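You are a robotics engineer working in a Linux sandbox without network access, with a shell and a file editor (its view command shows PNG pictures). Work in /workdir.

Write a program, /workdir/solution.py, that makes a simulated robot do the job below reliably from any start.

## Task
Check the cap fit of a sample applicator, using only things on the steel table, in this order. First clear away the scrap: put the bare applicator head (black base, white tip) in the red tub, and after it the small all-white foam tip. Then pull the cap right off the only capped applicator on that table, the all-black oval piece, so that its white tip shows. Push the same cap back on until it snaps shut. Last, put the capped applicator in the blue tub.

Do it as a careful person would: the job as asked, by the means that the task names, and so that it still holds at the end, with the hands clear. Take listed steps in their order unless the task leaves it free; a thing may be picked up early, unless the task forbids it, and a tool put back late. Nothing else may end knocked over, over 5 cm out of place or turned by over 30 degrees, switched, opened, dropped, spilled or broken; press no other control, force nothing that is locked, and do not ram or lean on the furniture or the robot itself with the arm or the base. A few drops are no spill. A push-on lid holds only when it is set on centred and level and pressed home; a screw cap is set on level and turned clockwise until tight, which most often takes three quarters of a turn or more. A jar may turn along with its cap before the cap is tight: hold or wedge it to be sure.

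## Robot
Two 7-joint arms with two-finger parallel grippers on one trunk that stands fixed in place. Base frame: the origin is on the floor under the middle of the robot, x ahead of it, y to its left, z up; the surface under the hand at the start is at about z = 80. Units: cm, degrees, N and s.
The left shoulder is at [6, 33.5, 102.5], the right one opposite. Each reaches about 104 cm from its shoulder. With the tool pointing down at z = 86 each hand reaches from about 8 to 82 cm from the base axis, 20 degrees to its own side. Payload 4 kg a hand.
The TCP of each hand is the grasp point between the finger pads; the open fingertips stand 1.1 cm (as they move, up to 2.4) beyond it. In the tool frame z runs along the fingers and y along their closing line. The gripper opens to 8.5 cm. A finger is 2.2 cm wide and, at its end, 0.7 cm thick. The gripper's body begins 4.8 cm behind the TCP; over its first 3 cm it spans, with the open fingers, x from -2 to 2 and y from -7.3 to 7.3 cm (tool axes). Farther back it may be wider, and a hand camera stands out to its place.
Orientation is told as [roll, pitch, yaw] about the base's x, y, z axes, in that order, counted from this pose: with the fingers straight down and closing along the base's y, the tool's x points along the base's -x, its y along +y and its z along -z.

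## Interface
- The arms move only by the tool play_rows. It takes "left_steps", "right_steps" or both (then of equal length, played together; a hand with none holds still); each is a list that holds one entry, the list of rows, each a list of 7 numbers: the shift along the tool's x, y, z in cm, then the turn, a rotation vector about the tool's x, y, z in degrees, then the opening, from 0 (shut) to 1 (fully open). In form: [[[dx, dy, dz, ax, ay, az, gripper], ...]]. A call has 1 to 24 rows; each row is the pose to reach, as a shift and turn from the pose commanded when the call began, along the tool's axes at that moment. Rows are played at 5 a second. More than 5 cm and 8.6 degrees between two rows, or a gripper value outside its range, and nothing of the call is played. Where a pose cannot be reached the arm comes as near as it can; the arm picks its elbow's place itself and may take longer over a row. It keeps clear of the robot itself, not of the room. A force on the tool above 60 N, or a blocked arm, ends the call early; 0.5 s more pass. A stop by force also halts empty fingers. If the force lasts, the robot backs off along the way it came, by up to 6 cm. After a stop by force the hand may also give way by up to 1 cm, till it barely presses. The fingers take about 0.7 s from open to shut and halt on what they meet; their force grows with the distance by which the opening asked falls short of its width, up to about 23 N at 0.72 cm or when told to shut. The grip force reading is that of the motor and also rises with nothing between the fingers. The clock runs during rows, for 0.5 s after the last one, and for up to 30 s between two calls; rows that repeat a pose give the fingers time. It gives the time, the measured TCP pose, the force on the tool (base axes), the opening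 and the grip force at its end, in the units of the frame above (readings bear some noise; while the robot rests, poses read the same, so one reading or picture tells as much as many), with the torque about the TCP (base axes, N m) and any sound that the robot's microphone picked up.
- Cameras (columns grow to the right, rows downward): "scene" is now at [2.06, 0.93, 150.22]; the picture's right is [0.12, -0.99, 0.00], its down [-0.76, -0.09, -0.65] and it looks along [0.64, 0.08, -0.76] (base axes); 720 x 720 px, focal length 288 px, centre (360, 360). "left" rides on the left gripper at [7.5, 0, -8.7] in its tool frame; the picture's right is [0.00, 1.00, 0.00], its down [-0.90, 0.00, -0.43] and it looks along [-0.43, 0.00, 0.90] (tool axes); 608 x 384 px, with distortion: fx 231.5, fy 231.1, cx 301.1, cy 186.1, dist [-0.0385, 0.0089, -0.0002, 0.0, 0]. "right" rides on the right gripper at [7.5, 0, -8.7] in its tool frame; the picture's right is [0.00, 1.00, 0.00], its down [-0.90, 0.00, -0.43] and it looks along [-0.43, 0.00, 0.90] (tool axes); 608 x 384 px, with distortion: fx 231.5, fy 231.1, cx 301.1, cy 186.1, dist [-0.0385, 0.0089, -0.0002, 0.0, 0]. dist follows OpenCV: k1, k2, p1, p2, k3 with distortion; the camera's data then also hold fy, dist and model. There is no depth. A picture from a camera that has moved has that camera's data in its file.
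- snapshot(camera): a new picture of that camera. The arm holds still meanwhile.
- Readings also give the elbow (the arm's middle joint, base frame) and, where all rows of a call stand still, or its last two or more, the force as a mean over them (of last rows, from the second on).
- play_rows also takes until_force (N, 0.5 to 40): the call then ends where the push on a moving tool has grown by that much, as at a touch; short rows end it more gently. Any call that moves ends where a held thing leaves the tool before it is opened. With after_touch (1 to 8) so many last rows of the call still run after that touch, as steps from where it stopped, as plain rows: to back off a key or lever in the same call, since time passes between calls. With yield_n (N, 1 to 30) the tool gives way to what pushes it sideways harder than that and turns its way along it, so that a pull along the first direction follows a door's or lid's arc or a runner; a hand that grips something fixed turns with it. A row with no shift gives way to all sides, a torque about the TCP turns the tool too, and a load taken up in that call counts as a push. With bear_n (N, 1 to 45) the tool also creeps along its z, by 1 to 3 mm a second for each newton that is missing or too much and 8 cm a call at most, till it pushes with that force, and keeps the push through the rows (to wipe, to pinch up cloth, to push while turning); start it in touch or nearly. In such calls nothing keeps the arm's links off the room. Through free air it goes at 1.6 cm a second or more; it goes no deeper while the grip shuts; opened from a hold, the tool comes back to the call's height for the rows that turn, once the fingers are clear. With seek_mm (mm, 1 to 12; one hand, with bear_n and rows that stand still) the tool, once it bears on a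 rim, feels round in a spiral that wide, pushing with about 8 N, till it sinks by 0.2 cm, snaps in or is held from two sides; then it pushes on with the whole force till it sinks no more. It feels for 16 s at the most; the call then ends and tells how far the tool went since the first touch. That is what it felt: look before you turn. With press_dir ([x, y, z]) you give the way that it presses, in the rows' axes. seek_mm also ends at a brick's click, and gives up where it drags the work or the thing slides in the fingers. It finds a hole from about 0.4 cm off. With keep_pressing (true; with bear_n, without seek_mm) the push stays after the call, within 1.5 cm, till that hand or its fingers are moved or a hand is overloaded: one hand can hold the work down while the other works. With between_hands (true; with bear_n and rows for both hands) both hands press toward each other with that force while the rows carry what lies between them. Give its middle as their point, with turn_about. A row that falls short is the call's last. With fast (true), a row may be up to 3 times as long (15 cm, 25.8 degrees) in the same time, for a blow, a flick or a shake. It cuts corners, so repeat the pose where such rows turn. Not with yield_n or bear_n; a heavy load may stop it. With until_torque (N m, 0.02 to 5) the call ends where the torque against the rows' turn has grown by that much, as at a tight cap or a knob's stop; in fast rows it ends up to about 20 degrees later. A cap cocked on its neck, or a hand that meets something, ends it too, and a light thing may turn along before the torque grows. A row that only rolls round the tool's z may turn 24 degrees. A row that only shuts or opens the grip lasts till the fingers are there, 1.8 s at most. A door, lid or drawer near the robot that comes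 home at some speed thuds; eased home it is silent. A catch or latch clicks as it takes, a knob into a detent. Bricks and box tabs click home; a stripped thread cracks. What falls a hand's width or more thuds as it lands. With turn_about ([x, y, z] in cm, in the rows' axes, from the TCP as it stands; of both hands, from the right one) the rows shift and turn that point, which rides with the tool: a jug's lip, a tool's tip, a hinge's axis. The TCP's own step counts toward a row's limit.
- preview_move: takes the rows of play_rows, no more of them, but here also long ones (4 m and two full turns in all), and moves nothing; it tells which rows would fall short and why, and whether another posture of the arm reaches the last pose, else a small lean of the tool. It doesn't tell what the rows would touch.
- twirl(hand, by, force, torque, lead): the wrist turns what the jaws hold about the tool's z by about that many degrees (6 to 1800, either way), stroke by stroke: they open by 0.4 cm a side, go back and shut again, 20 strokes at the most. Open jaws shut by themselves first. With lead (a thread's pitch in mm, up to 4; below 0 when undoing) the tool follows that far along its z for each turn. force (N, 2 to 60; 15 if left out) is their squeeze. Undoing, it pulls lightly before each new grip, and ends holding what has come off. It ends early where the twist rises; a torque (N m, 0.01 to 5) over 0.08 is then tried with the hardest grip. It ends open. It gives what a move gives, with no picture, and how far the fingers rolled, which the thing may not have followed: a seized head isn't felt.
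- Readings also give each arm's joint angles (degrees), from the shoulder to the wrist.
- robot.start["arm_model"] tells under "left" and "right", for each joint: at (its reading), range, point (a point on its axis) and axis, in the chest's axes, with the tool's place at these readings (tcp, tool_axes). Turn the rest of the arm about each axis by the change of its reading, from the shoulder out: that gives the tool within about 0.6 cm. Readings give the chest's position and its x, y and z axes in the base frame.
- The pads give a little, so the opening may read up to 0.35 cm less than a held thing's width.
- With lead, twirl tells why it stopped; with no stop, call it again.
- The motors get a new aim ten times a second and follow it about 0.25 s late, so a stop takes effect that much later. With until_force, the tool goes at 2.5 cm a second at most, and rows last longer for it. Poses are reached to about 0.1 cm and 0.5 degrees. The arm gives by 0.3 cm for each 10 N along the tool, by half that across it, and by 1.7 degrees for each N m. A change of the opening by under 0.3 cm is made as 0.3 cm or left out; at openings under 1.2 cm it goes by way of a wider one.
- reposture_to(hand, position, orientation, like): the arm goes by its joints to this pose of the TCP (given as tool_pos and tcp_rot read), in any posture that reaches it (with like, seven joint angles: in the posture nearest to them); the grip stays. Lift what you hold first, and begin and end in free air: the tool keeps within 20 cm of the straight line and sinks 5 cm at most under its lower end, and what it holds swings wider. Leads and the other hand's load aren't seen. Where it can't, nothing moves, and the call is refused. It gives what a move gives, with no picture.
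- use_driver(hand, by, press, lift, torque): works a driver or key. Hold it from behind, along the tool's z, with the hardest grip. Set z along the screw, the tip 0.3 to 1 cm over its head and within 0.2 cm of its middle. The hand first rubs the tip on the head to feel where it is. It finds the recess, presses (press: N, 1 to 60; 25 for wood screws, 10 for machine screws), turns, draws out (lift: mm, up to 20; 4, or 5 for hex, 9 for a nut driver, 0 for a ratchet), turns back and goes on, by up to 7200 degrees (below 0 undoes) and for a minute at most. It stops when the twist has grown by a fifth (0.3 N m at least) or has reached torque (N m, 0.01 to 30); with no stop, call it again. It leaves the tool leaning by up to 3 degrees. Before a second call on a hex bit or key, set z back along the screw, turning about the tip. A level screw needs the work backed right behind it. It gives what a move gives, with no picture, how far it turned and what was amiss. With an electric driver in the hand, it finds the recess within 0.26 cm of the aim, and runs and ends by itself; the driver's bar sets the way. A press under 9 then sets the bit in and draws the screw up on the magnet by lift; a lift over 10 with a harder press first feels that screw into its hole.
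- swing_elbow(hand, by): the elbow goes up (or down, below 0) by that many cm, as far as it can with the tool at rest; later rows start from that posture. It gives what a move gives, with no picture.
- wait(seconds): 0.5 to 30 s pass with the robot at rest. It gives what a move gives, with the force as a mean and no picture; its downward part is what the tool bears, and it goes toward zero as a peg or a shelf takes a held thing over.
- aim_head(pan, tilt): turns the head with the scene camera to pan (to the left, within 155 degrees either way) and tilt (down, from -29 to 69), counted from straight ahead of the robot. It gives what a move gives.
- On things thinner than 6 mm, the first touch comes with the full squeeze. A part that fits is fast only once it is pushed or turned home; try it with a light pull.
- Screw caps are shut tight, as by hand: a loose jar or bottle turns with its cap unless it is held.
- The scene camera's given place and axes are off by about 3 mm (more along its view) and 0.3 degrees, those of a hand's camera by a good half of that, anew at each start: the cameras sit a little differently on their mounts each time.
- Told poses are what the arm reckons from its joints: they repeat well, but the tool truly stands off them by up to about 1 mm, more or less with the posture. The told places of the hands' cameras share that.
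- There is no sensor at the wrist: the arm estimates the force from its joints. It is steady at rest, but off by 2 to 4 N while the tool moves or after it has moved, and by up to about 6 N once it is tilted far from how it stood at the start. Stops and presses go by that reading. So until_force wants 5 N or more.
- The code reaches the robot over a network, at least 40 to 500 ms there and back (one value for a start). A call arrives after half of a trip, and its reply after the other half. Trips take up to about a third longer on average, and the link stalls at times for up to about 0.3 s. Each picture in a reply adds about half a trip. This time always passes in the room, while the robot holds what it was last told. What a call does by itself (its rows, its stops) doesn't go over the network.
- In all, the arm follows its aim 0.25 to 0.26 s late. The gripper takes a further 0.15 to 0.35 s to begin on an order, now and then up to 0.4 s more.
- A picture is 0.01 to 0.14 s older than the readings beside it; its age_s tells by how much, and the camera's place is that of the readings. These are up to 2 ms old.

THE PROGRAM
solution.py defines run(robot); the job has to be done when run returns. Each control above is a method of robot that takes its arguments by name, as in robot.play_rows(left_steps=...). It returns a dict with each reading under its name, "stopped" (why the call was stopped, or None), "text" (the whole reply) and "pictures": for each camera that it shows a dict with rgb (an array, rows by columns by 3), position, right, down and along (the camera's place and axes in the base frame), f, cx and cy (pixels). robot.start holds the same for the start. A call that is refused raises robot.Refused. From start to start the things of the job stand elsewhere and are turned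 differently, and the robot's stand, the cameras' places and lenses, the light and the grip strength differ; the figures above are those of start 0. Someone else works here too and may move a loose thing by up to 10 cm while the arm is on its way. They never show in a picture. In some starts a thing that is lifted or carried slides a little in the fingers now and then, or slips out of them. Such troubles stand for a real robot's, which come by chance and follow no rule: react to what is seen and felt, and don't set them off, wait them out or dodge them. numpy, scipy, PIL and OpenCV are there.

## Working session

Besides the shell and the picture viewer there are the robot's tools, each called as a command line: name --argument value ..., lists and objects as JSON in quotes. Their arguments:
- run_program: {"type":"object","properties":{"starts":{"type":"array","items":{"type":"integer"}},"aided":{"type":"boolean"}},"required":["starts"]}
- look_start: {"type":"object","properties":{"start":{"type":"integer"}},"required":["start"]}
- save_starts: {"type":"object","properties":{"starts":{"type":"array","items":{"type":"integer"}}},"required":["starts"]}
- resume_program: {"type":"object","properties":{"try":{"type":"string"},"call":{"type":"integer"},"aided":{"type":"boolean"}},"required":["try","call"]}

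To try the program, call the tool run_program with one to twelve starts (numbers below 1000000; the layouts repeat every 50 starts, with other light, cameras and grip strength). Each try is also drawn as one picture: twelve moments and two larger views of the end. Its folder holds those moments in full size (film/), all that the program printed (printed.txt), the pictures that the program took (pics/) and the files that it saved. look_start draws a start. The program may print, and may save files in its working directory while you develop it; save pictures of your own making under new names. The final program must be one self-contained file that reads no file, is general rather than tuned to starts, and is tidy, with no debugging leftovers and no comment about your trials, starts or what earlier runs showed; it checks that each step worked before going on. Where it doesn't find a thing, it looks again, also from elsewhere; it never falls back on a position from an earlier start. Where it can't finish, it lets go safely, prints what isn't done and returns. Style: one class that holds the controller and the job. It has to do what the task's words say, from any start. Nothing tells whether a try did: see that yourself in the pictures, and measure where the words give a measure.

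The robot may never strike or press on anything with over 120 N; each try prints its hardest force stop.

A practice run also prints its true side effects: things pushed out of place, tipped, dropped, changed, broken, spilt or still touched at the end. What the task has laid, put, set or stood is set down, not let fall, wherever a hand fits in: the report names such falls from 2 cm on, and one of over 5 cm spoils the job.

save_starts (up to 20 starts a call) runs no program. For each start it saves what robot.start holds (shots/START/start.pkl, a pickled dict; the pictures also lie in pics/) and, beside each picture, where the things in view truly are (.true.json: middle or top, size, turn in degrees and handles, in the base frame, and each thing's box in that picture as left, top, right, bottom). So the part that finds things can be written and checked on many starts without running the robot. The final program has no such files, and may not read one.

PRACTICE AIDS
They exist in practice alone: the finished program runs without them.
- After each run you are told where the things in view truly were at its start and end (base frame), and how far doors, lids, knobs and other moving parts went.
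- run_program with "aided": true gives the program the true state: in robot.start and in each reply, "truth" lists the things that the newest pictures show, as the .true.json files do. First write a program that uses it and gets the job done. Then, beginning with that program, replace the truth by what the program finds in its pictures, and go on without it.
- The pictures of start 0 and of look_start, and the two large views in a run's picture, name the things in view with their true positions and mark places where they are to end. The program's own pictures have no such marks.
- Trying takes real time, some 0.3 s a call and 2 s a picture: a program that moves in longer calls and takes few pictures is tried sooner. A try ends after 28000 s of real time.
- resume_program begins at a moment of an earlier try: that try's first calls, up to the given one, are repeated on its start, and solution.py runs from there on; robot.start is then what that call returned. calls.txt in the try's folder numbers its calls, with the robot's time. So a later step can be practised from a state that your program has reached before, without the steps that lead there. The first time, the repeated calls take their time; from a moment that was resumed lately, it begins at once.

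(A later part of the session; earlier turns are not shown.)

```bash
cd /workdir && wc -l dev/core.py && sed -n 1,400p dev/core.py
```

```text
1074 dev/core.py
"""Checks the cap fit of a sample applicator with a two-armed robot.

Poses are 4 x 4 matrices in the base frame, in cm. A part's x runs from its base to its tip, its y along the wide
and its z along the narrow side of its oval section. "head" and "foam" are the scrap; "capped" is the applicator,
which comes apart into "body" and "cap"; "red" and "blue" are the tubs.
"""
import itertools
import operator

import cv2
import numpy as np
from scipy.spatial.transform import Rotation

HANDS = ("left", "right")
OTHER = {"left": "right", "right": "left"}
TUBS = ("red", "blue")
TABLE = 80.0
TUB_FLOOR = 0.4
CARRY = 10.5  # height of the TCP over the table between places
REACH = 72.8  # from the shoulder to the wrist
WRIST = 31.0  # from the wrist to the TCP
PINCH = 0.58  # how far the left fingers reach over the body's base
DOWN = np.diag([-1.0, 1.0, -1.0])

first = operator.itemgetter(0)


# Geometry

def frame(place=(0, 0, 0), axes=np.eye(3)):
    pose = np.eye(4)
    pose[:3, :3], pose[:3, 3] = axes, place
    return pose


def euler(roll=0.0, pitch=0.0, yaw=0.0):
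    return Rotation.from_euler("xyz", [roll, pitch, yaw], degrees=True).as_matrix()


def apply(pose, points):
    return np.asarray(points) @ pose[:3, :3].T + pose[:3, 3]


def nudge(pose, step):
    """The pose after a shift and a turn (rotation vector) about its own origin, both along the base's axes."""
    return frame(pose[:3, 3] + step[:3], Rotation.from_rotvec(step[3:]).as_matrix() @ pose[:3, :3])


def spun(pose, degrees):
    return nudge(pose, np.radians([0, 0, 0, 0, 0, degrees]))


def heading(vector):
    return np.degrees(np.arctan2(vector[1], vector[0]))


def distance(a, b):
    return np.linalg.norm(a[:3, 3] - b[:3, 3])


def angle(a, b):
    return np.degrees(Rotation.from_matrix(a[:3, :3].T @ b[:3, :3]).magnitude())


def above(pose, height=CARRY):
    """The tool's pose drawn back along its fingers to that height over the table."""
    return pose @ frame((0, 0, (TABLE + height - pose[2, 3]) / pose[2, 2]))


def line(start, goal, step=4.0, wind=0.0):
    """Poses on the straight way to the goal; wind adds a full turn about the vertical."""
    a, b = (Rotation.from_matrix(pose[:3, :3] @ DOWN).as_euler("xyz", degrees=True) for pose in (start, goal))
    turn = (b - a + 180) % 360 - 180 + (0, 0, wind)
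    shift = goal[:3, 3] - start[:3, 3]
    count = int(np.ceil(max(np.linalg.norm(shift) / step, np.abs(turn).sum() / 8.4, 1e-6)))
    return [frame(start[:3, 3] + shift * t, euler(*(a + turn * t)) @ DOWN) for t in np.arange(1, count + 1) / count]


# Models: each is a list of convex solids with their tones

def oval(*sections):
    """A solid along x from its oval sections, each given as (x, width, height)."""
    angles = np.radians(np.arange(0, 360, 10))
    return np.array([(x, w / 2 * np.cos(a), h / 2 * np.sin(a)) for x, w, h in sections for a in angles])


def bullet(start):
    steps = np.array([0, 0.3, 0.5, 0.65, 0.8, 0.9, 0.96, 0.995])
    return oval(*[(start + 2.8 * t, 2.1 * s, 1.2 * s) for t, s in zip(steps, np.sqrt(1 - steps ** 3))])


def tub_ring(height, inset):
    angles = np.radians(np.arange(7.5, 360, 15))
    ring = np.c_[np.cos(angles), np.sin(angles)]
    return np.c_[np.sign(ring) * (6.5 - inset, 4.25 - inset) + ring, np.full(len(ring), height)]


def tip(width):
    """How far the fingertips stand beyond the TCP at this opening."""
    return 0.93 * np.sqrt(5.715 ** 2 - (width / 2 - 0.49) ** 2) - 2.91


def pads(width):
    corner = np.radians(np.arange(0, 91, 22.5))
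    side = np.r_[0.55 * np.c_[1 + np.cos(corner), np.sin(corner) - 1], [[1.1, -3.7]]] + (0, tip(width))
    pad = np.array([(a * x, width / 2 + t, z) for x, z in side for a in (1, -1) for t in (0, 0.65)])
    return [(pad, "dark"), (pad * (1, -1, 1), "dark")]


def hand_blocks(width):
    """The hand in its tool frame: four blocks for each finger, then palm, body, camera, mount and wrist."""
    def block(z0, z1, x, y0, y1):
        return np.array([(a, b, z) for z, y in ((z0, y0), (z1, y1)) for a in x for b in y])

    h, t = width / 2, tip(width)
    finger = [block(t, t - 3.75, (-1.1, 1.1), (h, h + 0.7), (h, h + 0.7)),
              block(t - 0.4, t - 3.3, (-0.75, 0.75), (h + 0.7, h + 1.4), (h + 0.7, h + 1.4)),
              block(t - 3.3, t - 4.6, (-1.35, 1.35), (h, h + 1.5), (h, h + 3.1)),
              block(t - 4.6, -8.0, (-1.9, 1.9), (h, h + 3.1), (0.5, 6.9))]
    return finger + [b * (1, -1, 1) for b in finger] + [
        block(-4.8, -8.0, (-2.0, 2.0), (-3.0, 3.0), (-3.8, 3.8)),
        block(-8.0, -14.0, (-5.5, 3.8), (-3.8, 3.8), (-3.8, 3.8)),
        block(-8.0, -12.0, (3.8, 10.2), (-1.8, 1.8), (-1.8, 1.8)),
        block(-13.0, -17.0, (-4.6, 8.0), (-4.6, 4.6), (-4.6, 4.6)),
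        block(-17.0, -33.0, (-4.6, 4.6), (-4.6, 4.6), (-4.6, 4.6))]


def hand_points(width):
    return np.vstack([b[:4] + (b[4:] - b[:4]) * t for t in (0, 0.33, 0.67, 1) for b in hand_blocks(width)])


BARE = [(oval((-2.2, 3.1, 1.8), (-1.4, 3.1, 1.8)), "dark"),
        (oval((-1.4, 2.7, 1.45), (-0.8, 2.7, 1.45), (-0.6, 2.5, 1.3)), "dark"), (bullet(-0.6), "white")]
TRAY = np.vstack([tub_ring(2.5, 0), tub_ring(2.3, 0), tub_ring(-2.5, 0.6)])
SHAPE = {"head": BARE, "body": BARE, "foam": [(bullet(-1.4), "white")],
         "capped": [(oval((-2.5, 3.1, 1.8), (2.5, 3.1, 1.8)), "dark")],
         "cap": [(oval((-2.1, 3.1, 1.8), (2.1, 3.1, 1.8)), "dark")],
         "red": [(TRAY, "red")], "blue": [(TRAY, "blue")]}
POINTS = {name: np.vstack([points for points, _ in shape]) for name, shape in SHAPE.items()}
SIZE = {name: np.ptp(points, axis=0) for name, points in POINTS.items()}
CORNERS = {name: np.array(list(itertools.product((-0.5, 0.5), repeat=3))) * size for name, size in SIZE.items()}
SLANT = {"head": 9, "body": 9, "foam": 6}  # the pitch of a pointed part that lies on its side


def stances(name):
    """The ways a thing rests on a level at height 0: lying, standing, on edge."""
    slant = SLANT.get(name, 0)
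    turns = (euler(0, slant), euler(0, -90), euler(90, 1.6 * slant))
    return [frame((0, 0, -(POINTS[name] @ axes[2]).min()), axes) for axes in turns]


# Pictures

def project(view, points):
    local = (np.asarray(points) - view["position"]) @ np.transpose([view["right"], view["down"], view["along"]])
    flat = local[..., :2] / np.maximum(local[..., 2:], 0.5)
    k1, k2 = view.get("dist", (0, 0))[:2]
    r2 = np.minimum((flat ** 2).sum(-1, keepdims=True), 4)
    return flat * (1 + k1 * r2 + k2 * r2 ** 2) * (view["f"], view.get("fy", view["f"])) + (view["cx"], view["cy"]) - 0.5


def sample(image, pixels):
    values = cv2.remap(image, np.float32(pixels).reshape(-1, pixels.shape[-2], 2), None, cv2.INTER_LINEAR)
    return values.reshape(pixels.shape[:-1] + image.shape[2:])


def disc(radius):
    return cv2.getStructuringElement(cv2.MORPH_ELLIPSE, (2 * round(radius) + 1,) * 2)


def silhouette(view, solids, grow=0):
    """The pixels that these convex solids cover, widened by so many pixels (below 0: narrowed)."""
    mask = np.zeros(view["rgb"].shape[:2], np.uint8)
    for points in solids:
        if ((points - view["position"]) @ view["along"]).max() > 1:
            cv2.fillConvexPoly(mask, cv2.convexHull((4 * project(view, points)).round().astype(np.int32)), 1, shift=2)
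    return (cv2.dilate if grow > 0 else cv2.erode)(mask, disc(abs(grow)))


def prepare(picture, free):
    """A view: the picture with a map for each tone, and with the mask of the pixels that may be used."""
    rgb = cv2.GaussianBlur(picture["rgb"].astype(np.float32), (0, 0), 0.6)
    r, g, b = np.moveaxis(rgb, 2, 0)
    free = np.float32(np.pad(free[2:-2, 2:-2], 2))
    level = cv2.blur(rgb.max(2) * (free + 0.01), (31, 31)) / cv2.blur(free + 0.01, (31, 31)) + 15
    slope = np.hypot(*np.gradient(cv2.GaussianBlur(rgb.mean(2), (0, 0), 1.0))) / level
    return dict(picture, rgb=rgb, free=free, slope=slope, dark=-5 * rgb.max(2) / level, white=11 * rgb.min(2) / level,
                red=8 * (r - np.maximum(g, b)) / (r + g + 15), blue=11 * (b - np.maximum(g, r)) / (b + g + 15))


def without(view, solids):
    return dict(view, free=view["free"] * (1 - silhouette(view, solids, 3)))


def into_tub(view, tub, pose, with_white):
    """The view through a tub's opening, redrawn: the tub's colour as grey, and what lacks it as black or white."""
    free = view["free"] * silhouette(view, [apply(pose, tub_ring(2.5, 0.2))])
    scale = view["f"] / np.linalg.norm(pose[:3, 3] - view["position"])
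    low, main = view["rgb"].min(2), view["rgb"][..., 0 if tub == "red" else 2]
    usual_low, usual_main = (cv2.blur(c * free, (61, 61)) / (cv2.blur(free, (61, 61)) + 1e-3) for c in (low, main))
    coloured = np.clip((main - low) / (np.abs(usual_main - usual_low) + 1) / 0.45 - 0.6, 0, 1)
    white = np.clip(low / (usual_main + 1) / 0.2 - 3.2, 0, 1) * with_white
    # Glossy black mirrors the tub at its edges and has narrow highlights.
    coloured = cv2.erode(np.maximum(coloured, 1 - free), disc(0.13 * scale))
    white = cv2.morphologyEx(white * free, cv2.MORPH_OPEN, disc(0.3 * scale))
    shade = np.maximum(20 + 80 * coloured, 200 * cv2.dilate(white, disc(0.07 * scale)))
    return prepare(dict(view, rgb=np.dstack([cv2.GaussianBlur(shade, (0, 0), 1.0)] * 3)), free)


def outline(view, shape, pose):
    """Points on a model's visible rims: (places on the model, pixels, outward normals, tone) for each solid."""
    eye = apply(np.linalg.inv(pose), view["position"])[0]
    hulls = []
    for points, tone in shape:
        pixels = project(view, apply(pose, points))
        order = cv2.convexHull(pixels.astype(np.float32), returnPoints=False)[:, 0]
        ring = np.c_[points, pixels][np.r_[order, order[0]]]
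        edges = np.diff(ring[:, 3:], axis=0)
        lengths = np.linalg.norm(edges, axis=1) + 1e-9
        depth = abs(np.clip(eye, points[:, 0].min(), points[:, 0].max()) - eye)
        hulls.append((ring, edges[:, ::-1] * (1, -1) / lengths[:, None], np.r_[0, np.cumsum(lengths)], tone, depth))
    rims = []
    for ring, normals, run, tone, depth in hulls:
        at = np.linspace(0, run[-1], int(np.clip(run[-1] / 2.5, 20, 90)), endpoint=False)
        rim = np.transpose([np.interp(at, run, column) for column in ring.T])
        rim = np.c_[rim, normals[np.searchsorted(run, at, "right") - 1]]
        for other, sides, _, other_tone, other_depth in hulls:
            if other is not ring and (other_depth < depth or other_tone == tone):
                outside = (rim[:, 3:5] @ sides.T - (other[:-1, 3:] * sides).sum(1)).max(1)
                rim = rim[outside > (0.7 if other_depth < depth else -0.3)]
        if len(rim):
            rims.append((rim[:, :3], rim[:, 3:5], rim[:, 5:], tone))
    return rims


def contrast(view, tone, pixels, normals, spread):
    drop = sample(view[tone], pixels - spread * normals) - sample(view[tone], pixels + spread * normals)
    return np.maximum(drop, -0.6 * drop if tone == "white" else 0.3 * drop)


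def freedoms(shifts, turns=(0, 0, 0), axes=np.eye(3)):
    """Steps for nudge, one for each of the axes' shifts (cm) and turns (degrees) that is uncertain by so much."""
    sizes = np.r_[shifts, np.radians(turns)]
    return (np.kron(np.eye(2), axes.T) * sizes[:, None])[sizes > 0]


def fit(view, shape, start, steps, rounds=7):
    """Moves a model within its freedoms till its rims lie on the picture's edges."""
    mean, scatter = np.zeros(len(steps)), np.eye(len(steps))
    for draw in np.random.default_rng(0).standard_normal((rounds, 300, len(steps))):
        pose = nudge(start, mean @ steps)
        tries = draw @ np.linalg.cholesky(scatter).T
        merit = -0.3 * ((mean + tries) ** 2).sum(1)
        for points, _, normals, tone in outline(view, shape, pose):
            pixels = project(view, apply(pose, points))
            slopes = [100 * (project(view, apply(nudge(pose, step / 100), points)) - pixels) for step in steps]
            shifts = np.tensordot(tries, slopes, 1)
            edge = contrast(view, tone, pixels + shifts, normals, 1 + 0.4 * (shifts * normals).sum(-1).std())
            merit += (edge / (1 + np.abs(edge)) * sample(view["free"], pixels + shifts)).sum(1)
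        best = tries[np.argsort(-merit)[:20]]
        mean, scatter = mean + best.mean(0), np.cov(best.T) + 0.1 * scatter
    return nudge(start, mean @ steps)


def match(view, shape, pose):
    """How much of a model's rims in sight lies on edges of the picture, and how much of them is in sight."""
    tones = {}
    for _, pixels, normals, tone in outline(view, shape, pose):
        edge = contrast(view, tone, pixels + np.multiply.outer((-0.7, 0, 0.7), normals), normals, 1.3).max(0)
        tones.setdefault(tone, []).extend(np.c_[np.clip(edge, 0, 1), sample(view["free"], pixels[None])[0]])
    rims = [np.transpose(rim) for rim in tones.values()]
    return np.mean([edge @ free / (free.sum() + 1e-6) for edge, free in rims]), min(free.mean() for _, free in rims)


def best_fit(view, shape, starts, steps, rounds=7):
    """The match and the pose of the best among the fits from several starts."""
    poses = [fit(view, shape, start, steps, rounds) for start in starts]
    return max(((match(view, shape, pose)[0], pose) for pose in poses), key=first)


def likeness(view, shape, pose):
    """How much of a model's inside has its tones, and how plain and grey the picture is around it."""
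    scale = view["f"] / np.linalg.norm(pose[:3, 3] - view["position"])
    solids, free = [(apply(pose, points), tone) for points, tone in shape], view["free"] > 0
    inner, outer = (silhouette(view, [s for s, _ in solids], grow) for grow in (2.5 + 0.2 * scale, 3 + 1.3 * scale))
    ring = (outer > inner) & free
    if not ring.any():
        return 0, 0
    around, fills = np.median(view["rgb"][ring].max(1)), []
    for tone in {tone for _, tone in shape}:
        own = silhouette(view, [s for s, t in solids if t == tone], -0.15 * scale - 0.3)
        inside = (own > silhouette(view, [s for s, t in solids if t != tone])) & free
        rgb = view["rgb"][inside]
        if tone == "dark":
            good = rgb.max(1) < 0.75 * around
        elif tone == "white":
            good = rgb.min(1) > np.maximum(0.75 * rgb.max(1), min(0.8 * around, 90))
        else:
            good = view[tone][inside] > 1.3
        fills.append(good.sum() / max(len(good), 1))
    rgb, places = view["rgb"][ring], np.c_[np.argwhere(ring), np.ones(ring.sum())]
    uneven = np.abs(rgb - places @ np.linalg.lstsq(places, rgb, rcond=None)[0]).max(1) / (around + 15)
    grey = (rgb.min(1) > 0.75 * rgb.max(1)).mean()
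    return min(fills), np.clip(2 - uneven / 0.1, 0, 1).mean() * min(1, grey + 0.2)


def rate(view, name, pose):
    """From 0 to 1, how surely the view shows the thing at this pose."""
    edges, seen = match(view, SHAPE[name], pose)
    fill, plain = likeness(view, SHAPE[name], pose)
    return edges * fill * (seen > 0.4) if name in TUBS else edges ** 2 * fill * plain * (seen > 0.6)


def search(view, name, rest, radius):
    """Poses within the radius of a resting pose where the model's flat image suits the picture best."""
    shape, cell = SHAPE[name], SIZE[name][0] ** 0.8 / 13
    count, eye, centre = int(radius / cell) + 20, view["position"], rest[:3, 3]
    grid = centre + cell * np.stack(np.meshgrid(*[np.arange(-count, count + 1)] * 2, [0]), -1)[:, :, 0]
    pixels = project(view, grid)
    free = cv2.erode(sample(view["free"], pixels) * ((grid - eye) @ view["along"] > 2), np.ones((3, 3)))
    turns, tones = range(0, 360, 20), {tone for _, tone in shape}
    merits = np.zeros((len(turns), *free.shape))
    for tone in tones:
        slopes = np.gradient(cv2.GaussianBlur(sample(view[tone], pixels), (0, 0), 1.1))
        weight = free / (0.3 + np.hypot(*slopes))
        flux = -sum(np.gradient(slope * weight, axis=axis) for axis, slope in enumerate(slopes))
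        for merit, turn in zip(merits, turns):
            rays = apply(spun(rest, turn), np.vstack([p for p, t in shape if t == tone])) - eye
            flat = (eye - centre + rays * (centre[2] - eye[2]) / rays[:, 2:])[:, :2] / cell + 24
            hull = cv2.convexHull((4 * flat).round().astype(np.int32))
            kernel = cv2.fillConvexPoly(np.zeros((49, 49), np.float32), hull, 1, shift=2)
            response = cv2.filter2D(flux, -1, kernel) / cv2.arcLength(hull, True) * 4
            merit += (np.maximum(response, -0.8 * response) if tone == "white" else response) / len(tones)
    busy = np.clip(sample(view["slope"], pixels) / 0.035 - 0.5, 0, 1) * free
    clutter = (cv2.blur(busy, (35, 35)) * 35 ** 2 - cv2.blur(busy, (25, 25)) * 25 ** 2) / (35 ** 2 - 25 ** 2)
    best = (merits.max(0) - 0.8 * clutter * (name not in TUBS)) * (np.linalg.norm(grid - centre, axis=-1) < radius)
    peaks = np.argwhere((best == cv2.dilate(best, np.ones((9, 9)))) & (best > 0.08))
    return [spun(frame(grid[i, j], rest[:3, :3]), turns[merits[:, i, j].argmax()])
            for i, j in sorted(peaks.tolist(), key=lambda peak: -best[tuple(peak)])[:4]]


def candidates(view, name, rest, radius):
    """Rated poses of a thing within the radius of a resting pose."""
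    shape = SHAPE[name]
    if name in TUBS:
        turns, steps = (0, 45, 90, 135), freedoms((2, 2, 0), (0, 0, 20))
    else:
        turns, steps = (0, 180) if name in SLANT else (0,), freedoms((0.4, 0.4, 0), (0, 0, 12))
    for start in search(view, name, rest, radius):
        edges, pose = best_fit(view, shape, [spun(start, turn) for turn in turns], steps)
        if name in TUBS and edges > 0.5:  # the fit can slide where a wall is out of sight
            starts = [pose @ frame((x, y, 0)) for x, y in ((0, 0), (1.5, 0), (-1.5, 0), (0, 1.5), (0, -1.5))]
            pose = best_fit(view, shape, starts, steps / 4)[1]
        yield rate(view, name, pose), pose


def seam(view, pose):
    """How much plainer a line round the capped applicator is near its -x end than near its +x end (a logarithm)."""
    eye = apply(np.linalg.inv(pose), view["position"])
    angles = np.arctan2(eye[2] * 1.8, eye[1] * 3.1) + np.radians(np.linspace(-55, 55, 23))
    along = np.linspace(-2.2, 2.2, 89)
    pixels = project(view, apply(pose, [[(x, 1.55 * np.cos(a), 0.9 * np.sin(a)) for a in angles] for x in along]))
    shade = cv2.blur(np.sqrt(sample(view["rgb"], pixels).mean(2)), (5, 1))
    ridge = np.abs(2 * shade[3:-3] - shade[:-6] - shade[6:]).mean(1)
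    ridge[sample(view["free"], pixels)[3:-3].mean(1) < 0.5] = np.median(ridge)
    near, far = (ridge[np.abs(along[3:-3] - x) < 0.16].max() + 1e-6 for x in (-1.7, 1.7))
    return np.log(near / far)


class CapFitCheck:
    """The controller and the job. A step that goes wrong raises RuntimeError and is taken up again."""

    def __init__(self, robot):
        self.robot = robot
        self.now = robot.start
        self.opening = {hand: 8.5 for hand in HANDS}
        self.shoulder = {hand: self.kinematics(hand, self.now[hand + "_joint angles"])[2][1] for hand in HANDS}
        self.centre = 0.7 * (self.tool("left")[:2, 3] + self.tool("right")[:2, 3])  # of the work, as far as known
        self.camera_errors = {hand: [] for hand in HANDS}
        self.things = {}  # name: pose, of what rests on the table or in a tub
        self.held = {}  # hand: name and pose in the tool frame
        self.last_place = {}  # name: where a part was when it was last in a hand
        self.spots = []  # places on the bare table where the parts first lay
        self.fallen_in = []  # a name for each try to take a part out of its own tub
        self.apart = False  # whether the cap is off

    # Moving

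    def tool(self, hand):
        return frame(self.now[hand + "_tool_pos"], euler(*self.now[hand + "_tcp_rot"]) @ DOWN)

    def kinematics(self, hand, angles):
        """The tool's pose, its Jacobian and the joints' places at these joint angles."""
        model = self.robot.start["arm_model"][hand]
        pose = frame(self.robot.start["chest position"], np.transpose(self.robot.start["chest axes"]))
        axes, points = np.array(model["axis"]), np.array(model["point"])
        turns = Rotation.from_rotvec(axes * (np.array(angles) - model["at"])[:, None], degrees=True).as_matrix()
        for j, turn in enumerate(turns):
            step = frame(points[j] - turn @ points[j], turn)
            axes[j], points[j] = pose[:3, :3] @ axes[j], apply(pose, points[j])
```

```bash
cd /workdir && sed -n 400,740p dev/core.py
```

```text
            axes[j], points[j] = pose[:3, :3] @ axes[j], apply(pose, points[j])
            pose = pose @ step
        pose = pose @ frame(model["tcp"], np.transpose(model["tool_axes"]))
        return pose, np.vstack([np.cross(axes, pose[:3, 3] - points).T, 30 * axes.T]), points

    def joint_margin(self, hand, path):
        """How near the joints would come to their limits along a path, in degrees."""
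        angles = np.array(self.now[hand + "_joint angles"], float)
        low, high = np.transpose(self.robot.start["arm_model"][hand]["range"])
        margin = np.inf
        for goal in path:
            for _ in range(6):
                pose, jacobian, _ = self.kinematics(hand, angles)
                turn = Rotation.from_matrix(goal[:3, :3] @ pose[:3, :3].T).as_rotvec()
                error = np.r_[goal[:3, 3] - pose[:3, 3], 30 * turn]
                if np.linalg.norm(error) < 0.3:
                    break
                angles += np.degrees(jacobian.T @ np.linalg.solve(jacobian @ jacobian.T + np.eye(6), error))
            else:
                return -np.inf
            margin = min(margin, (angles - low).min(), (high - angles).min())
        return margin

    def route(self, hand, goal, then=()):
        """The cost and the poses of the best way to the goal that lets the arm go on along `then`."""
        start, other_place = self.tool(hand), self.tool(OTHER[hand])[:2, 3]
        places = [place for place in (self.centre, *self.spots) if np.linalg.norm(place - other_place) > 30]
        if hand not in self.held or not places:  # a load is kept over the table
            places += [start[:2, 3], goal[:2, 3]]
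        near = min(places, key=lambda place: abs(np.linalg.norm(place - self.shoulder[hand][:2]) - 40))
        best = (np.inf, None)
        for wind, via in itertools.product((0, -360, 360), (None, near, places[0])):
            if via is None:
                path = line(start, goal, wind=wind)
            else:  # upright, turning on the spot
                before, after = (frame((*via, TABLE + CARRY + 3), euler(yaw=heading(pose[:3, 1]) - 90) @ DOWN)
                                 for pose in (start, goal))
                path = line(start, before) + line(before, after, wind=wind) + line(after, goal)
            costs = self.pose_cost(hand, np.array([start, *path]), self.opening[hand])
            cost = costs.max() - max(costs[0], costs[-1]) + 0.04 * len(path)
            if cost < best[0]:
                margin = self.joint_margin(hand, path + list(then))
                cost += 0.3 * max(20 - margin, 0) if margin > 4 else np.inf
                best = min(best, (cost, path), key=first)
        return best

    def note(self, reply):
        """Takes in a reply: its readings, the cap's sounds, and whether the hands still hold their parts."""
        self.now = reply
        heard = str(reply.get("heard", ""))
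        if "pop" in heard or "snap" in heard:
            self.set_apart(heard.rfind("pop") > heard.rfind("snap"))
        for hand, (name, in_tool) in list(self.held.items()):
            self.last_place[name] = (self.tool(hand) @ in_tool)[:2, 3]
            if not self.gripping(hand):
                del self.held[hand]
                raise RuntimeError(f"the {name} slipped out of the {hand} hand")
        return reply

    def set_apart(self, apart):
        self.apart = apart
        for hand, part, offset in (("left", "body", -0.3), ("right", "cap", 0.4)):
            if self.holding(hand) == ("capped" if apart else part):
                in_tool = self.held[hand][1] @ frame((offset if apart else -offset, 0, 0))
                self.held[hand] = (part if apart else "capped", in_tool)

    def holding(self, hand):
        return self.held[hand][0] if hand in self.held else None

    def gripping(self, hand):
        return self.now[hand + "_grasp_force"] > 3 and self.now[hand + "_width"] > 0.8

    def play(self, hand, path, **limits):
        base = self.tool(hand)
        for done in range(0, len(path), 20):
            steps = [np.linalg.inv(base) @ pose for pose in path[done:done + 20]]
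            rows = [[*step[:3, 3].tolist(), *Rotation.from_matrix(step[:3, :3]).as_rotvec(degrees=True).tolist(),
                     self.opening[hand] / 8.5] for step in steps]
            if self.note(self.robot.play_rows(**{hand + "_steps": [rows]}, **limits))["stopped"]:
                break
            base = base @ steps[-1]

    def move(self, hand, goal, step=4.0, **limits):
        self.play(hand, line(self.tool(hand), goal, step), **limits)

    def advance(self, hand, length, step=2.0, **limits):
        self.move(hand, self.tool(hand) @ frame((0, 0, length)), step, **limits)

    def travel(self, hand, goal, then=()):
        path = self.route(hand, goal, then)[1]
        if path:
            self.play(hand, path)
        if distance(self.tool(hand), goal) > 1.5:
            raise RuntimeError(f"the {hand} hand did not get to its place")

    def grip(self, hand, opening):
        self.opening[hand] = min(float(opening), 8.5)
        self.play(hand, [self.tool(hand)])
        return self.now[hand + "_width"]

    def release(self, hand, play=0.8):
        self.held.pop(hand, None)
        self.grip(hand, self.now[hand + "_width"] + play)

    def rise(self, hand):
        pose = self.tool(hand)
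        if pose[2, 3] < TABLE + CARRY - 0.5:
            lift = frame((0, 0, TABLE + CARRY - pose[2, 3]))
            self.move(hand, above(pose) if pose[2, 2] < -0.4 else lift @ pose, step=2.0)

    def park(self, hand):
        """Takes a hand out of the other's way and out of the scene camera's view of the work."""
        shoulder = self.shoulder[hand][:2]
        bearing = heading(self.centre - shoulder) + (50 if hand == "left" else -50)
        place = (*shoulder + 36 * euler(yaw=bearing)[:2, 0], TABLE + 27)
        if np.linalg.norm(self.tool(hand)[:3, 3] - place) > 8:
            self.rise(hand)
            axes = self.tool(hand)[:3, :3] if hand in self.held else DOWN  # a load stays level
            options = [(0, frame(place, euler(yaw=yaw) @ axes)) for yaw in range(0, 360, 45)]
            self.travel(hand, self.choose(hand, options, None)[1])

    # Planning

    def tub_at(self, place):
        return next((tub for tub in TUBS if tub in self.things
                     and all(np.abs(apply(np.linalg.inv(self.things[tub]), place))[:2] < SIZE[tub][:2] / 2)), None)

    def clearance(self, points, fingertips, ignore):
        """For each set of points, the room to the known things; a tub is hollow where the fingertips are in it."""
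        least = np.full(len(points), 5.0)
        for name, pose in self.things.items():
            if name != ignore:
                half = SIZE[name] / 2
                local = apply(np.linalg.inv(pose), points)
                over = np.abs(local) - half
                side = np.linalg.norm(np.maximum(over[..., :2], 0), axis=-1) + np.minimum(over[..., :2].max(-1), 0)
                if name in TUBS:
                    inside = np.all(np.abs(apply(np.linalg.inv(pose), fingertips)[:, :2]) < half[:2], axis=-1)
                    side = np.where(inside[:, None], 0.1 * np.clip(local[..., 2], -2.5, 2.5) - side - 0.55, side)
                least = np.minimum(least, np.maximum(side, over[..., 2]).min(-1) + 0.5 * (name not in TUBS))
        return least

    def pose_cost(self, hand, poses, width, load=np.zeros((0, 3)), ignore=None):
        """Costs of tool poses: for little room, for a stretched arm, and for leaving the ground known to be clear."""
        shape = np.vstack([hand_points(width), load])
        points = np.einsum("nij,kj->nki", poses[:, :3, :3], shape) + poses[:, None, :3, 3]
        room = self.clearance(points, poses[:, :3, 3] + poses[:, :3, 2] * tip(width), ignore)
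        reach = np.linalg.norm(poses[:, :3, 3] - WRIST * poses[:, :3, 2] - self.shoulder[hand], axis=1)
        known = [apply(pose, CORNERS[name])[:, :2] for name, pose in self.things.items()]
        known += [self.centre, *self.spots, *(shoulder[:2] for shoulder in self.shoulder.values())]
        hull = cv2.convexHull(np.vstack(known).astype(np.float32))[:, 0]
        edges = np.roll(hull, -1, 0) - hull
        normals = edges[:, ::-1] * (1, -1) / np.linalg.norm(edges, axis=1)[:, None]
        beyond = (points[..., :2] @ normals.T - (hull * normals).sum(1)).max(2)
        beyond = np.minimum(beyond, np.linalg.norm(points[..., :2] - self.shoulder[hand][:2], axis=-1) - 42)
        beyond = (beyond + np.clip(0.3 * (points[..., 2] - TABLE - 15), -4, 5)).max(1)
        return (20 * np.maximum(1 - room, 0) ** 2 + 2 * np.maximum(2 - room, 0)
                + 0.2 * np.maximum(reach - 68, 0) ** 2 + 1000 * (reach > REACH) + 0.5 * np.maximum(beyond, 0))

    def choose(self, hand, options, height=CARRY):
        """The best of some (cost, pose, ...) options, counting the way there, which comes down from that height."""
        costs = [cost + 0.005 * angle(pose, self.tool(hand)) for cost, pose, *_ in options]
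        best = (np.inf,)
        for i in np.argsort(costs)[:40]:
            cost, pose, *rest = options[i]
            if costs[i] < min(best[0] - 0.3, 200):
                over = above(pose, height) if height else pose
                cost += self.route(hand, over, line(over, pose))[0]
                best = min(best, (cost, pose, *rest), key=first)
        if best[0] == np.inf:
            raise RuntimeError(f"the {hand} hand finds no way to its place")
        return best

    def grasps(self, hand, name, in_line=False):
        """Options (cost, pose, span, opening); in_line: only across the lying part, with the camera over its base."""
        part, options = self.things[name], []
        floor = apply(part, POINTS[name])[:, 2].min()
        offset = {"head": -1.0, "body": -1.0, "foam": -0.3, "capped": 0.8 * in_line, "cap": 0.4 * in_line}[name]
        for axis, sign, lean, play in itertools.product(range(3), (1, -1), range(0, 51, 10), (1.5, 0.8)):
            if abs(part[2, axis]) > 0.4 or in_line and (axis, sign, part[2, 2] > 0.9) != (1, 1, True):
                continue
            span = SIZE[name][axis]
            axes = euler(0, lean, heading(sign * part[:3, axis]) - 90) @ DOWN
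            point = apply(part, (offset * (axis > 0), 0, 0))
            pose = frame(point - axes @ (-min(lean / 25, 0.8), 0, tip(span) - 0.3), axes)
            pose[2, 3] = floor + 0.1 - axes[2] @ (-1.1, 0, tip(span))
            cost = self.pose_cost(hand, np.array([pose, above(pose)]), span + play, ignore=name).max()
            cost += (0.2 if name == "foam" or in_line else 0.1) * lean + 3 * (play < 1)
            cost += (10, 0, 10 if name in ("head", "foam") else 40)[axis]  # held by its flats, it can't be laid flat
            options.append((cost, pose, span, span + play))
        return options

    def free_spots(self):
        """Places on the table between those where parts have lain, and how crowded each is."""
        pairs = itertools.combinations_with_replacement(self.spots or [self.centre], 2)
        spots = [(*(a * t + b * (1 - t)).round(), TABLE) for a, b in pairs for t in np.linspace(0, 1, 6)]
        spots = np.unique(spots, axis=0)
        crowd = np.zeros(len(spots))
        for name, pose in self.things.items():
            over = np.abs(apply(np.linalg.inv(pose), spots)) - SIZE[name] / 2
            crowd += 0.3 * np.maximum(8 - np.linalg.norm(np.maximum(over, 0), axis=1), 0) ** 2
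        return spots, crowd

    def placings(self, hand, name, in_tool, span, tub, blocked=()):
        """Options (cost, pose) for setting a held part down in a tub or, without one, on the table."""
        if tub:
            grid = np.array(list(itertools.product(range(-4, 5), np.arange(-2.4, 2.5, 0.8), [TUB_FLOOR - 2.5])))
            spots, extra = apply(self.things[tub], grid), np.zeros(len(grid))
        else:
            spots, extra = self.free_spots()
            away = np.linalg.norm(spots[:, :2] - self.shoulder["right"][:2], axis=1)
            extra = extra + 0.1 * away + 3 * np.maximum(away - 67, 0)  # the right hand can take it there, upright
        for place in blocked:
            extra = extra + 8 * np.maximum(4 - np.linalg.norm(spots[:, :2] - place, axis=1), 0)
        load = apply(in_tool, CORNERS[name])
        ends = np.vstack([hand_points(span)[:20], apply(in_tool, POINTS[name])])
        options = []
        for yaw, lean, drop in itertools.product(range(0, 360, 15), range(0, 61, 10), (0.25, 1.1)):
            axes = euler(0, lean, yaw) @ DOWN
            places = spots - axes @ in_tool[:3, 3]
            places[:, 2] = spots[:, 2] + drop - (ends @ axes[2]).min()
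            reach = np.linalg.norm(places + (0, 0, 5.5) - WRIST * axes[:, 2] - self.shoulder[hand], axis=1)
            if reach.min() < REACH + 0.3:
                poses = np.array([frame(place, axes) for place in places])
                costs = self.pose_cost(hand, poses, span + 0.8, load, name) + extra + 1000 * (reach > REACH + 0.3)
                tilt = np.abs(axes[2] @ in_tool[:3, :2]) @ (1, 0.5)
                options.append((costs + 0.03 * lean + (2.5 if tub else 25) * tilt + 8 * drop, poses))
        if options and name == "head":  # leave a good spot for the foam tip
            crowding = 8 * np.maximum(5 - np.linalg.norm(spots[:, None] - spots, axis=-1), 0)
            later = (np.min([costs for costs, _ in options], 0) + crowding).min(1)
            options = [(costs + later - later.min(), poses) for costs, poses in options]
        return [(costs.min(), poses[costs.argmin()]) for costs, poses in options]

    def pinch_pose(self, base, side):
        """The left tool's pose that pinches a base (a pose at the middle of its end face), its camera to that side."""
        return base @ frame((PINCH - tip(1.8), 0, 0), [[0, 0, 1], [side, 0, 0], [0, side, 0]])

    def held_base(self):
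        name, in_tool = self.held["right"]
        return in_tool @ frame((-2.9 if name == "cap" else -SIZE[name][0] / 2, 0, 0))

    def work_poses(self, sides):
        """Where both hands can meet over free table with the part level: right pose, left pose and its side."""
        options = []
        places = itertools.product(zip(*self.free_spots()), (8.5, 11, 13.5), range(-105, -44, 15), sides)
        for (spot, crowd), height, yaw, side in places:
            base = frame(spot + (0, 0, height), euler(25, 3, yaw))
            right, left = base @ np.linalg.inv(self.held_base()), self.pinch_pose(base, side)
            cost = self.pose_cost("right", right[None], 3.1)[0] + 0.6 * height + 0.3 * crowd
            cost += self.pose_cost("left", np.array([left, left @ frame((0, 0, -10))]), 3.5).max()
            options.append((cost + 0.1 * np.linalg.norm(spot[:2]), right, left, side))
        best = (np.inf,)
        for cost, right, left, side in sorted(options, key=first)[:80]:
            if cost < min(best[0] - 8, 200):
                far = frame((0, 0, 3)) @ left @ frame((0, 0, -10))
                cost += self.route("right", right)[0] + self.route("left", far, line(far, left))[0]
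                best = min(best, (cost, right, far, side), key=first)
        if best[0] == np.inf:
            raise RuntimeError("the hands find no place to meet")
        return best[1:]

    # Seeing

    def look(self, camera, masked=HANDS):
        """A new view with the hands masked. A hand camera's place is corrected by where its own pads show."""
        picture = self.robot.snapshot(camera=camera)["pictures"][camera]
        if camera in HANDS:
            tool, width, errors = self.tool(camera), self.now[camera + "_width"], self.camera_errors[camera]
            if camera not in self.held and len(errors) < 9:
                view = prepare(picture, 1 - silhouette(picture, [apply(tool, b) for b in hand_blocks(width)[1:8:2]], 2))
                seen = fit(view, pads(width), tool, freedoms((0.22, 0.22, 0.22)), rounds=9)
                if match(view, pads(width), seen)[0] > 0.75:
                    errors.append(apply(np.linalg.inv(tool), seen[:3, 3]))
            picture = dict(picture, position=picture["position"] - tool[:3, :3] @ np.median(errors or [(0, 0, 0)], 0))
        blocks = [apply(self.tool(hand), block) for hand in masked
                  for block in hand_blocks(self.now[hand + "_width"])[:9 if hand == camera else None]]
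        return prepare(picture, 1 - silhouette(picture, blocks, 2))

    def solids(self, names):
        return [apply(self.things[name], points) for name in names for points, _ in SHAPE[name]]

    def loads(self, hands):
        return [apply(self.tool(hand) @ in_tool, POINTS[name])
                for hand, (name, in_tool) in self.held.items() if hand in hands]

    def sight(self, view, name, place, radius, least=0.45):
        """The thing's pose, if the view shows it within the radius of a place."""
        handled, known = name in self.last_place, self.things.get(name)
        if name not in TUBS:
            view = without(view, self.solids(set(self.things) - {name, *TUBS}))
        tubs = [tub for tub in TUBS if tub in self.things and name not in TUBS]
        levels = [(without(view, self.solids(tubs)), (*place, TABLE), radius)]
        for tub in tubs if handled else []:
            middle = self.things[tub][:2, 3]
            if np.linalg.norm(middle - place) < radius + 7:
                inside = into_tub(view, tub, self.things[tub], name in SLANT)
                levels.append((inside, (*middle, TABLE + TUB_FLOOR), 8))
        best = (max(least, 0.6) if name in TUBS else least, None)
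        for i, stance in enumerate(stances(name)[:3 if handled else 1]):
            for part, middle, reach in levels:
                for rating, pose in candidates(part, name, frame(middle) @ stance, reach):
                    best = max(best, (rating * (0.85 if i else 1), pose), key=first)
            if best[0] > 0.75:
                break
        pose = best[1]
        if pose is not None and name not in SLANT:
            # Both ends look alike: keep the way round that was known, else take the base to be on the left.
            along = (0, -1, 0) if known is None else known[:3, 0]
            pose = spun(pose, 180 * (pose[:3, 0] @ along < 0))
        return pose

    def find(self, view, name, place, radius, least=0.45):
        pose = self.sight(view, name, place, radius, least)
        if pose is None:
            return False
        if name in TUBS and name in self.things and distance(pose, self.things[name]) > 2:
            carried = pose @ np.linalg.inv(self.things[name])  # what lies in a tub moves with it
            for part in [part for part, at in self.things.items() if part != name and self.tub_at(at[:3, 3]) == name]:
                self.things[part] = carried @ self.things[part]
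        self.things[name] = pose
        return True

    def glance(self, hand, name, place, radius):
        """Looks for a thing with a hand's camera, and brings the tubs in its sight up to date."""
        view = without(self.look(hand), self.loads(HANDS))
        for tub in (tub for tub in TUBS if tub != name):
            if tub not in self.things:
                self.find(view, tub, place, 30, 0.75)
            elif np.linalg.norm(self.things[tub][:2, 3] - place) < 30:
                self.find(view, tub, self.things[tub][:2, 3], 14, 0.75)
        return self.find(view, name, place, radius)

    def scene_view(self):
        for hand in HANDS:
            self.park(hand)
        self.note(self.robot.aim_head(pan=float(heading(self.centre)), tilt=45.0))
        return self.look("scene")

    def survey(self):
        """First places of all that the scene camera shows."""
        view = self.scene_view()
```

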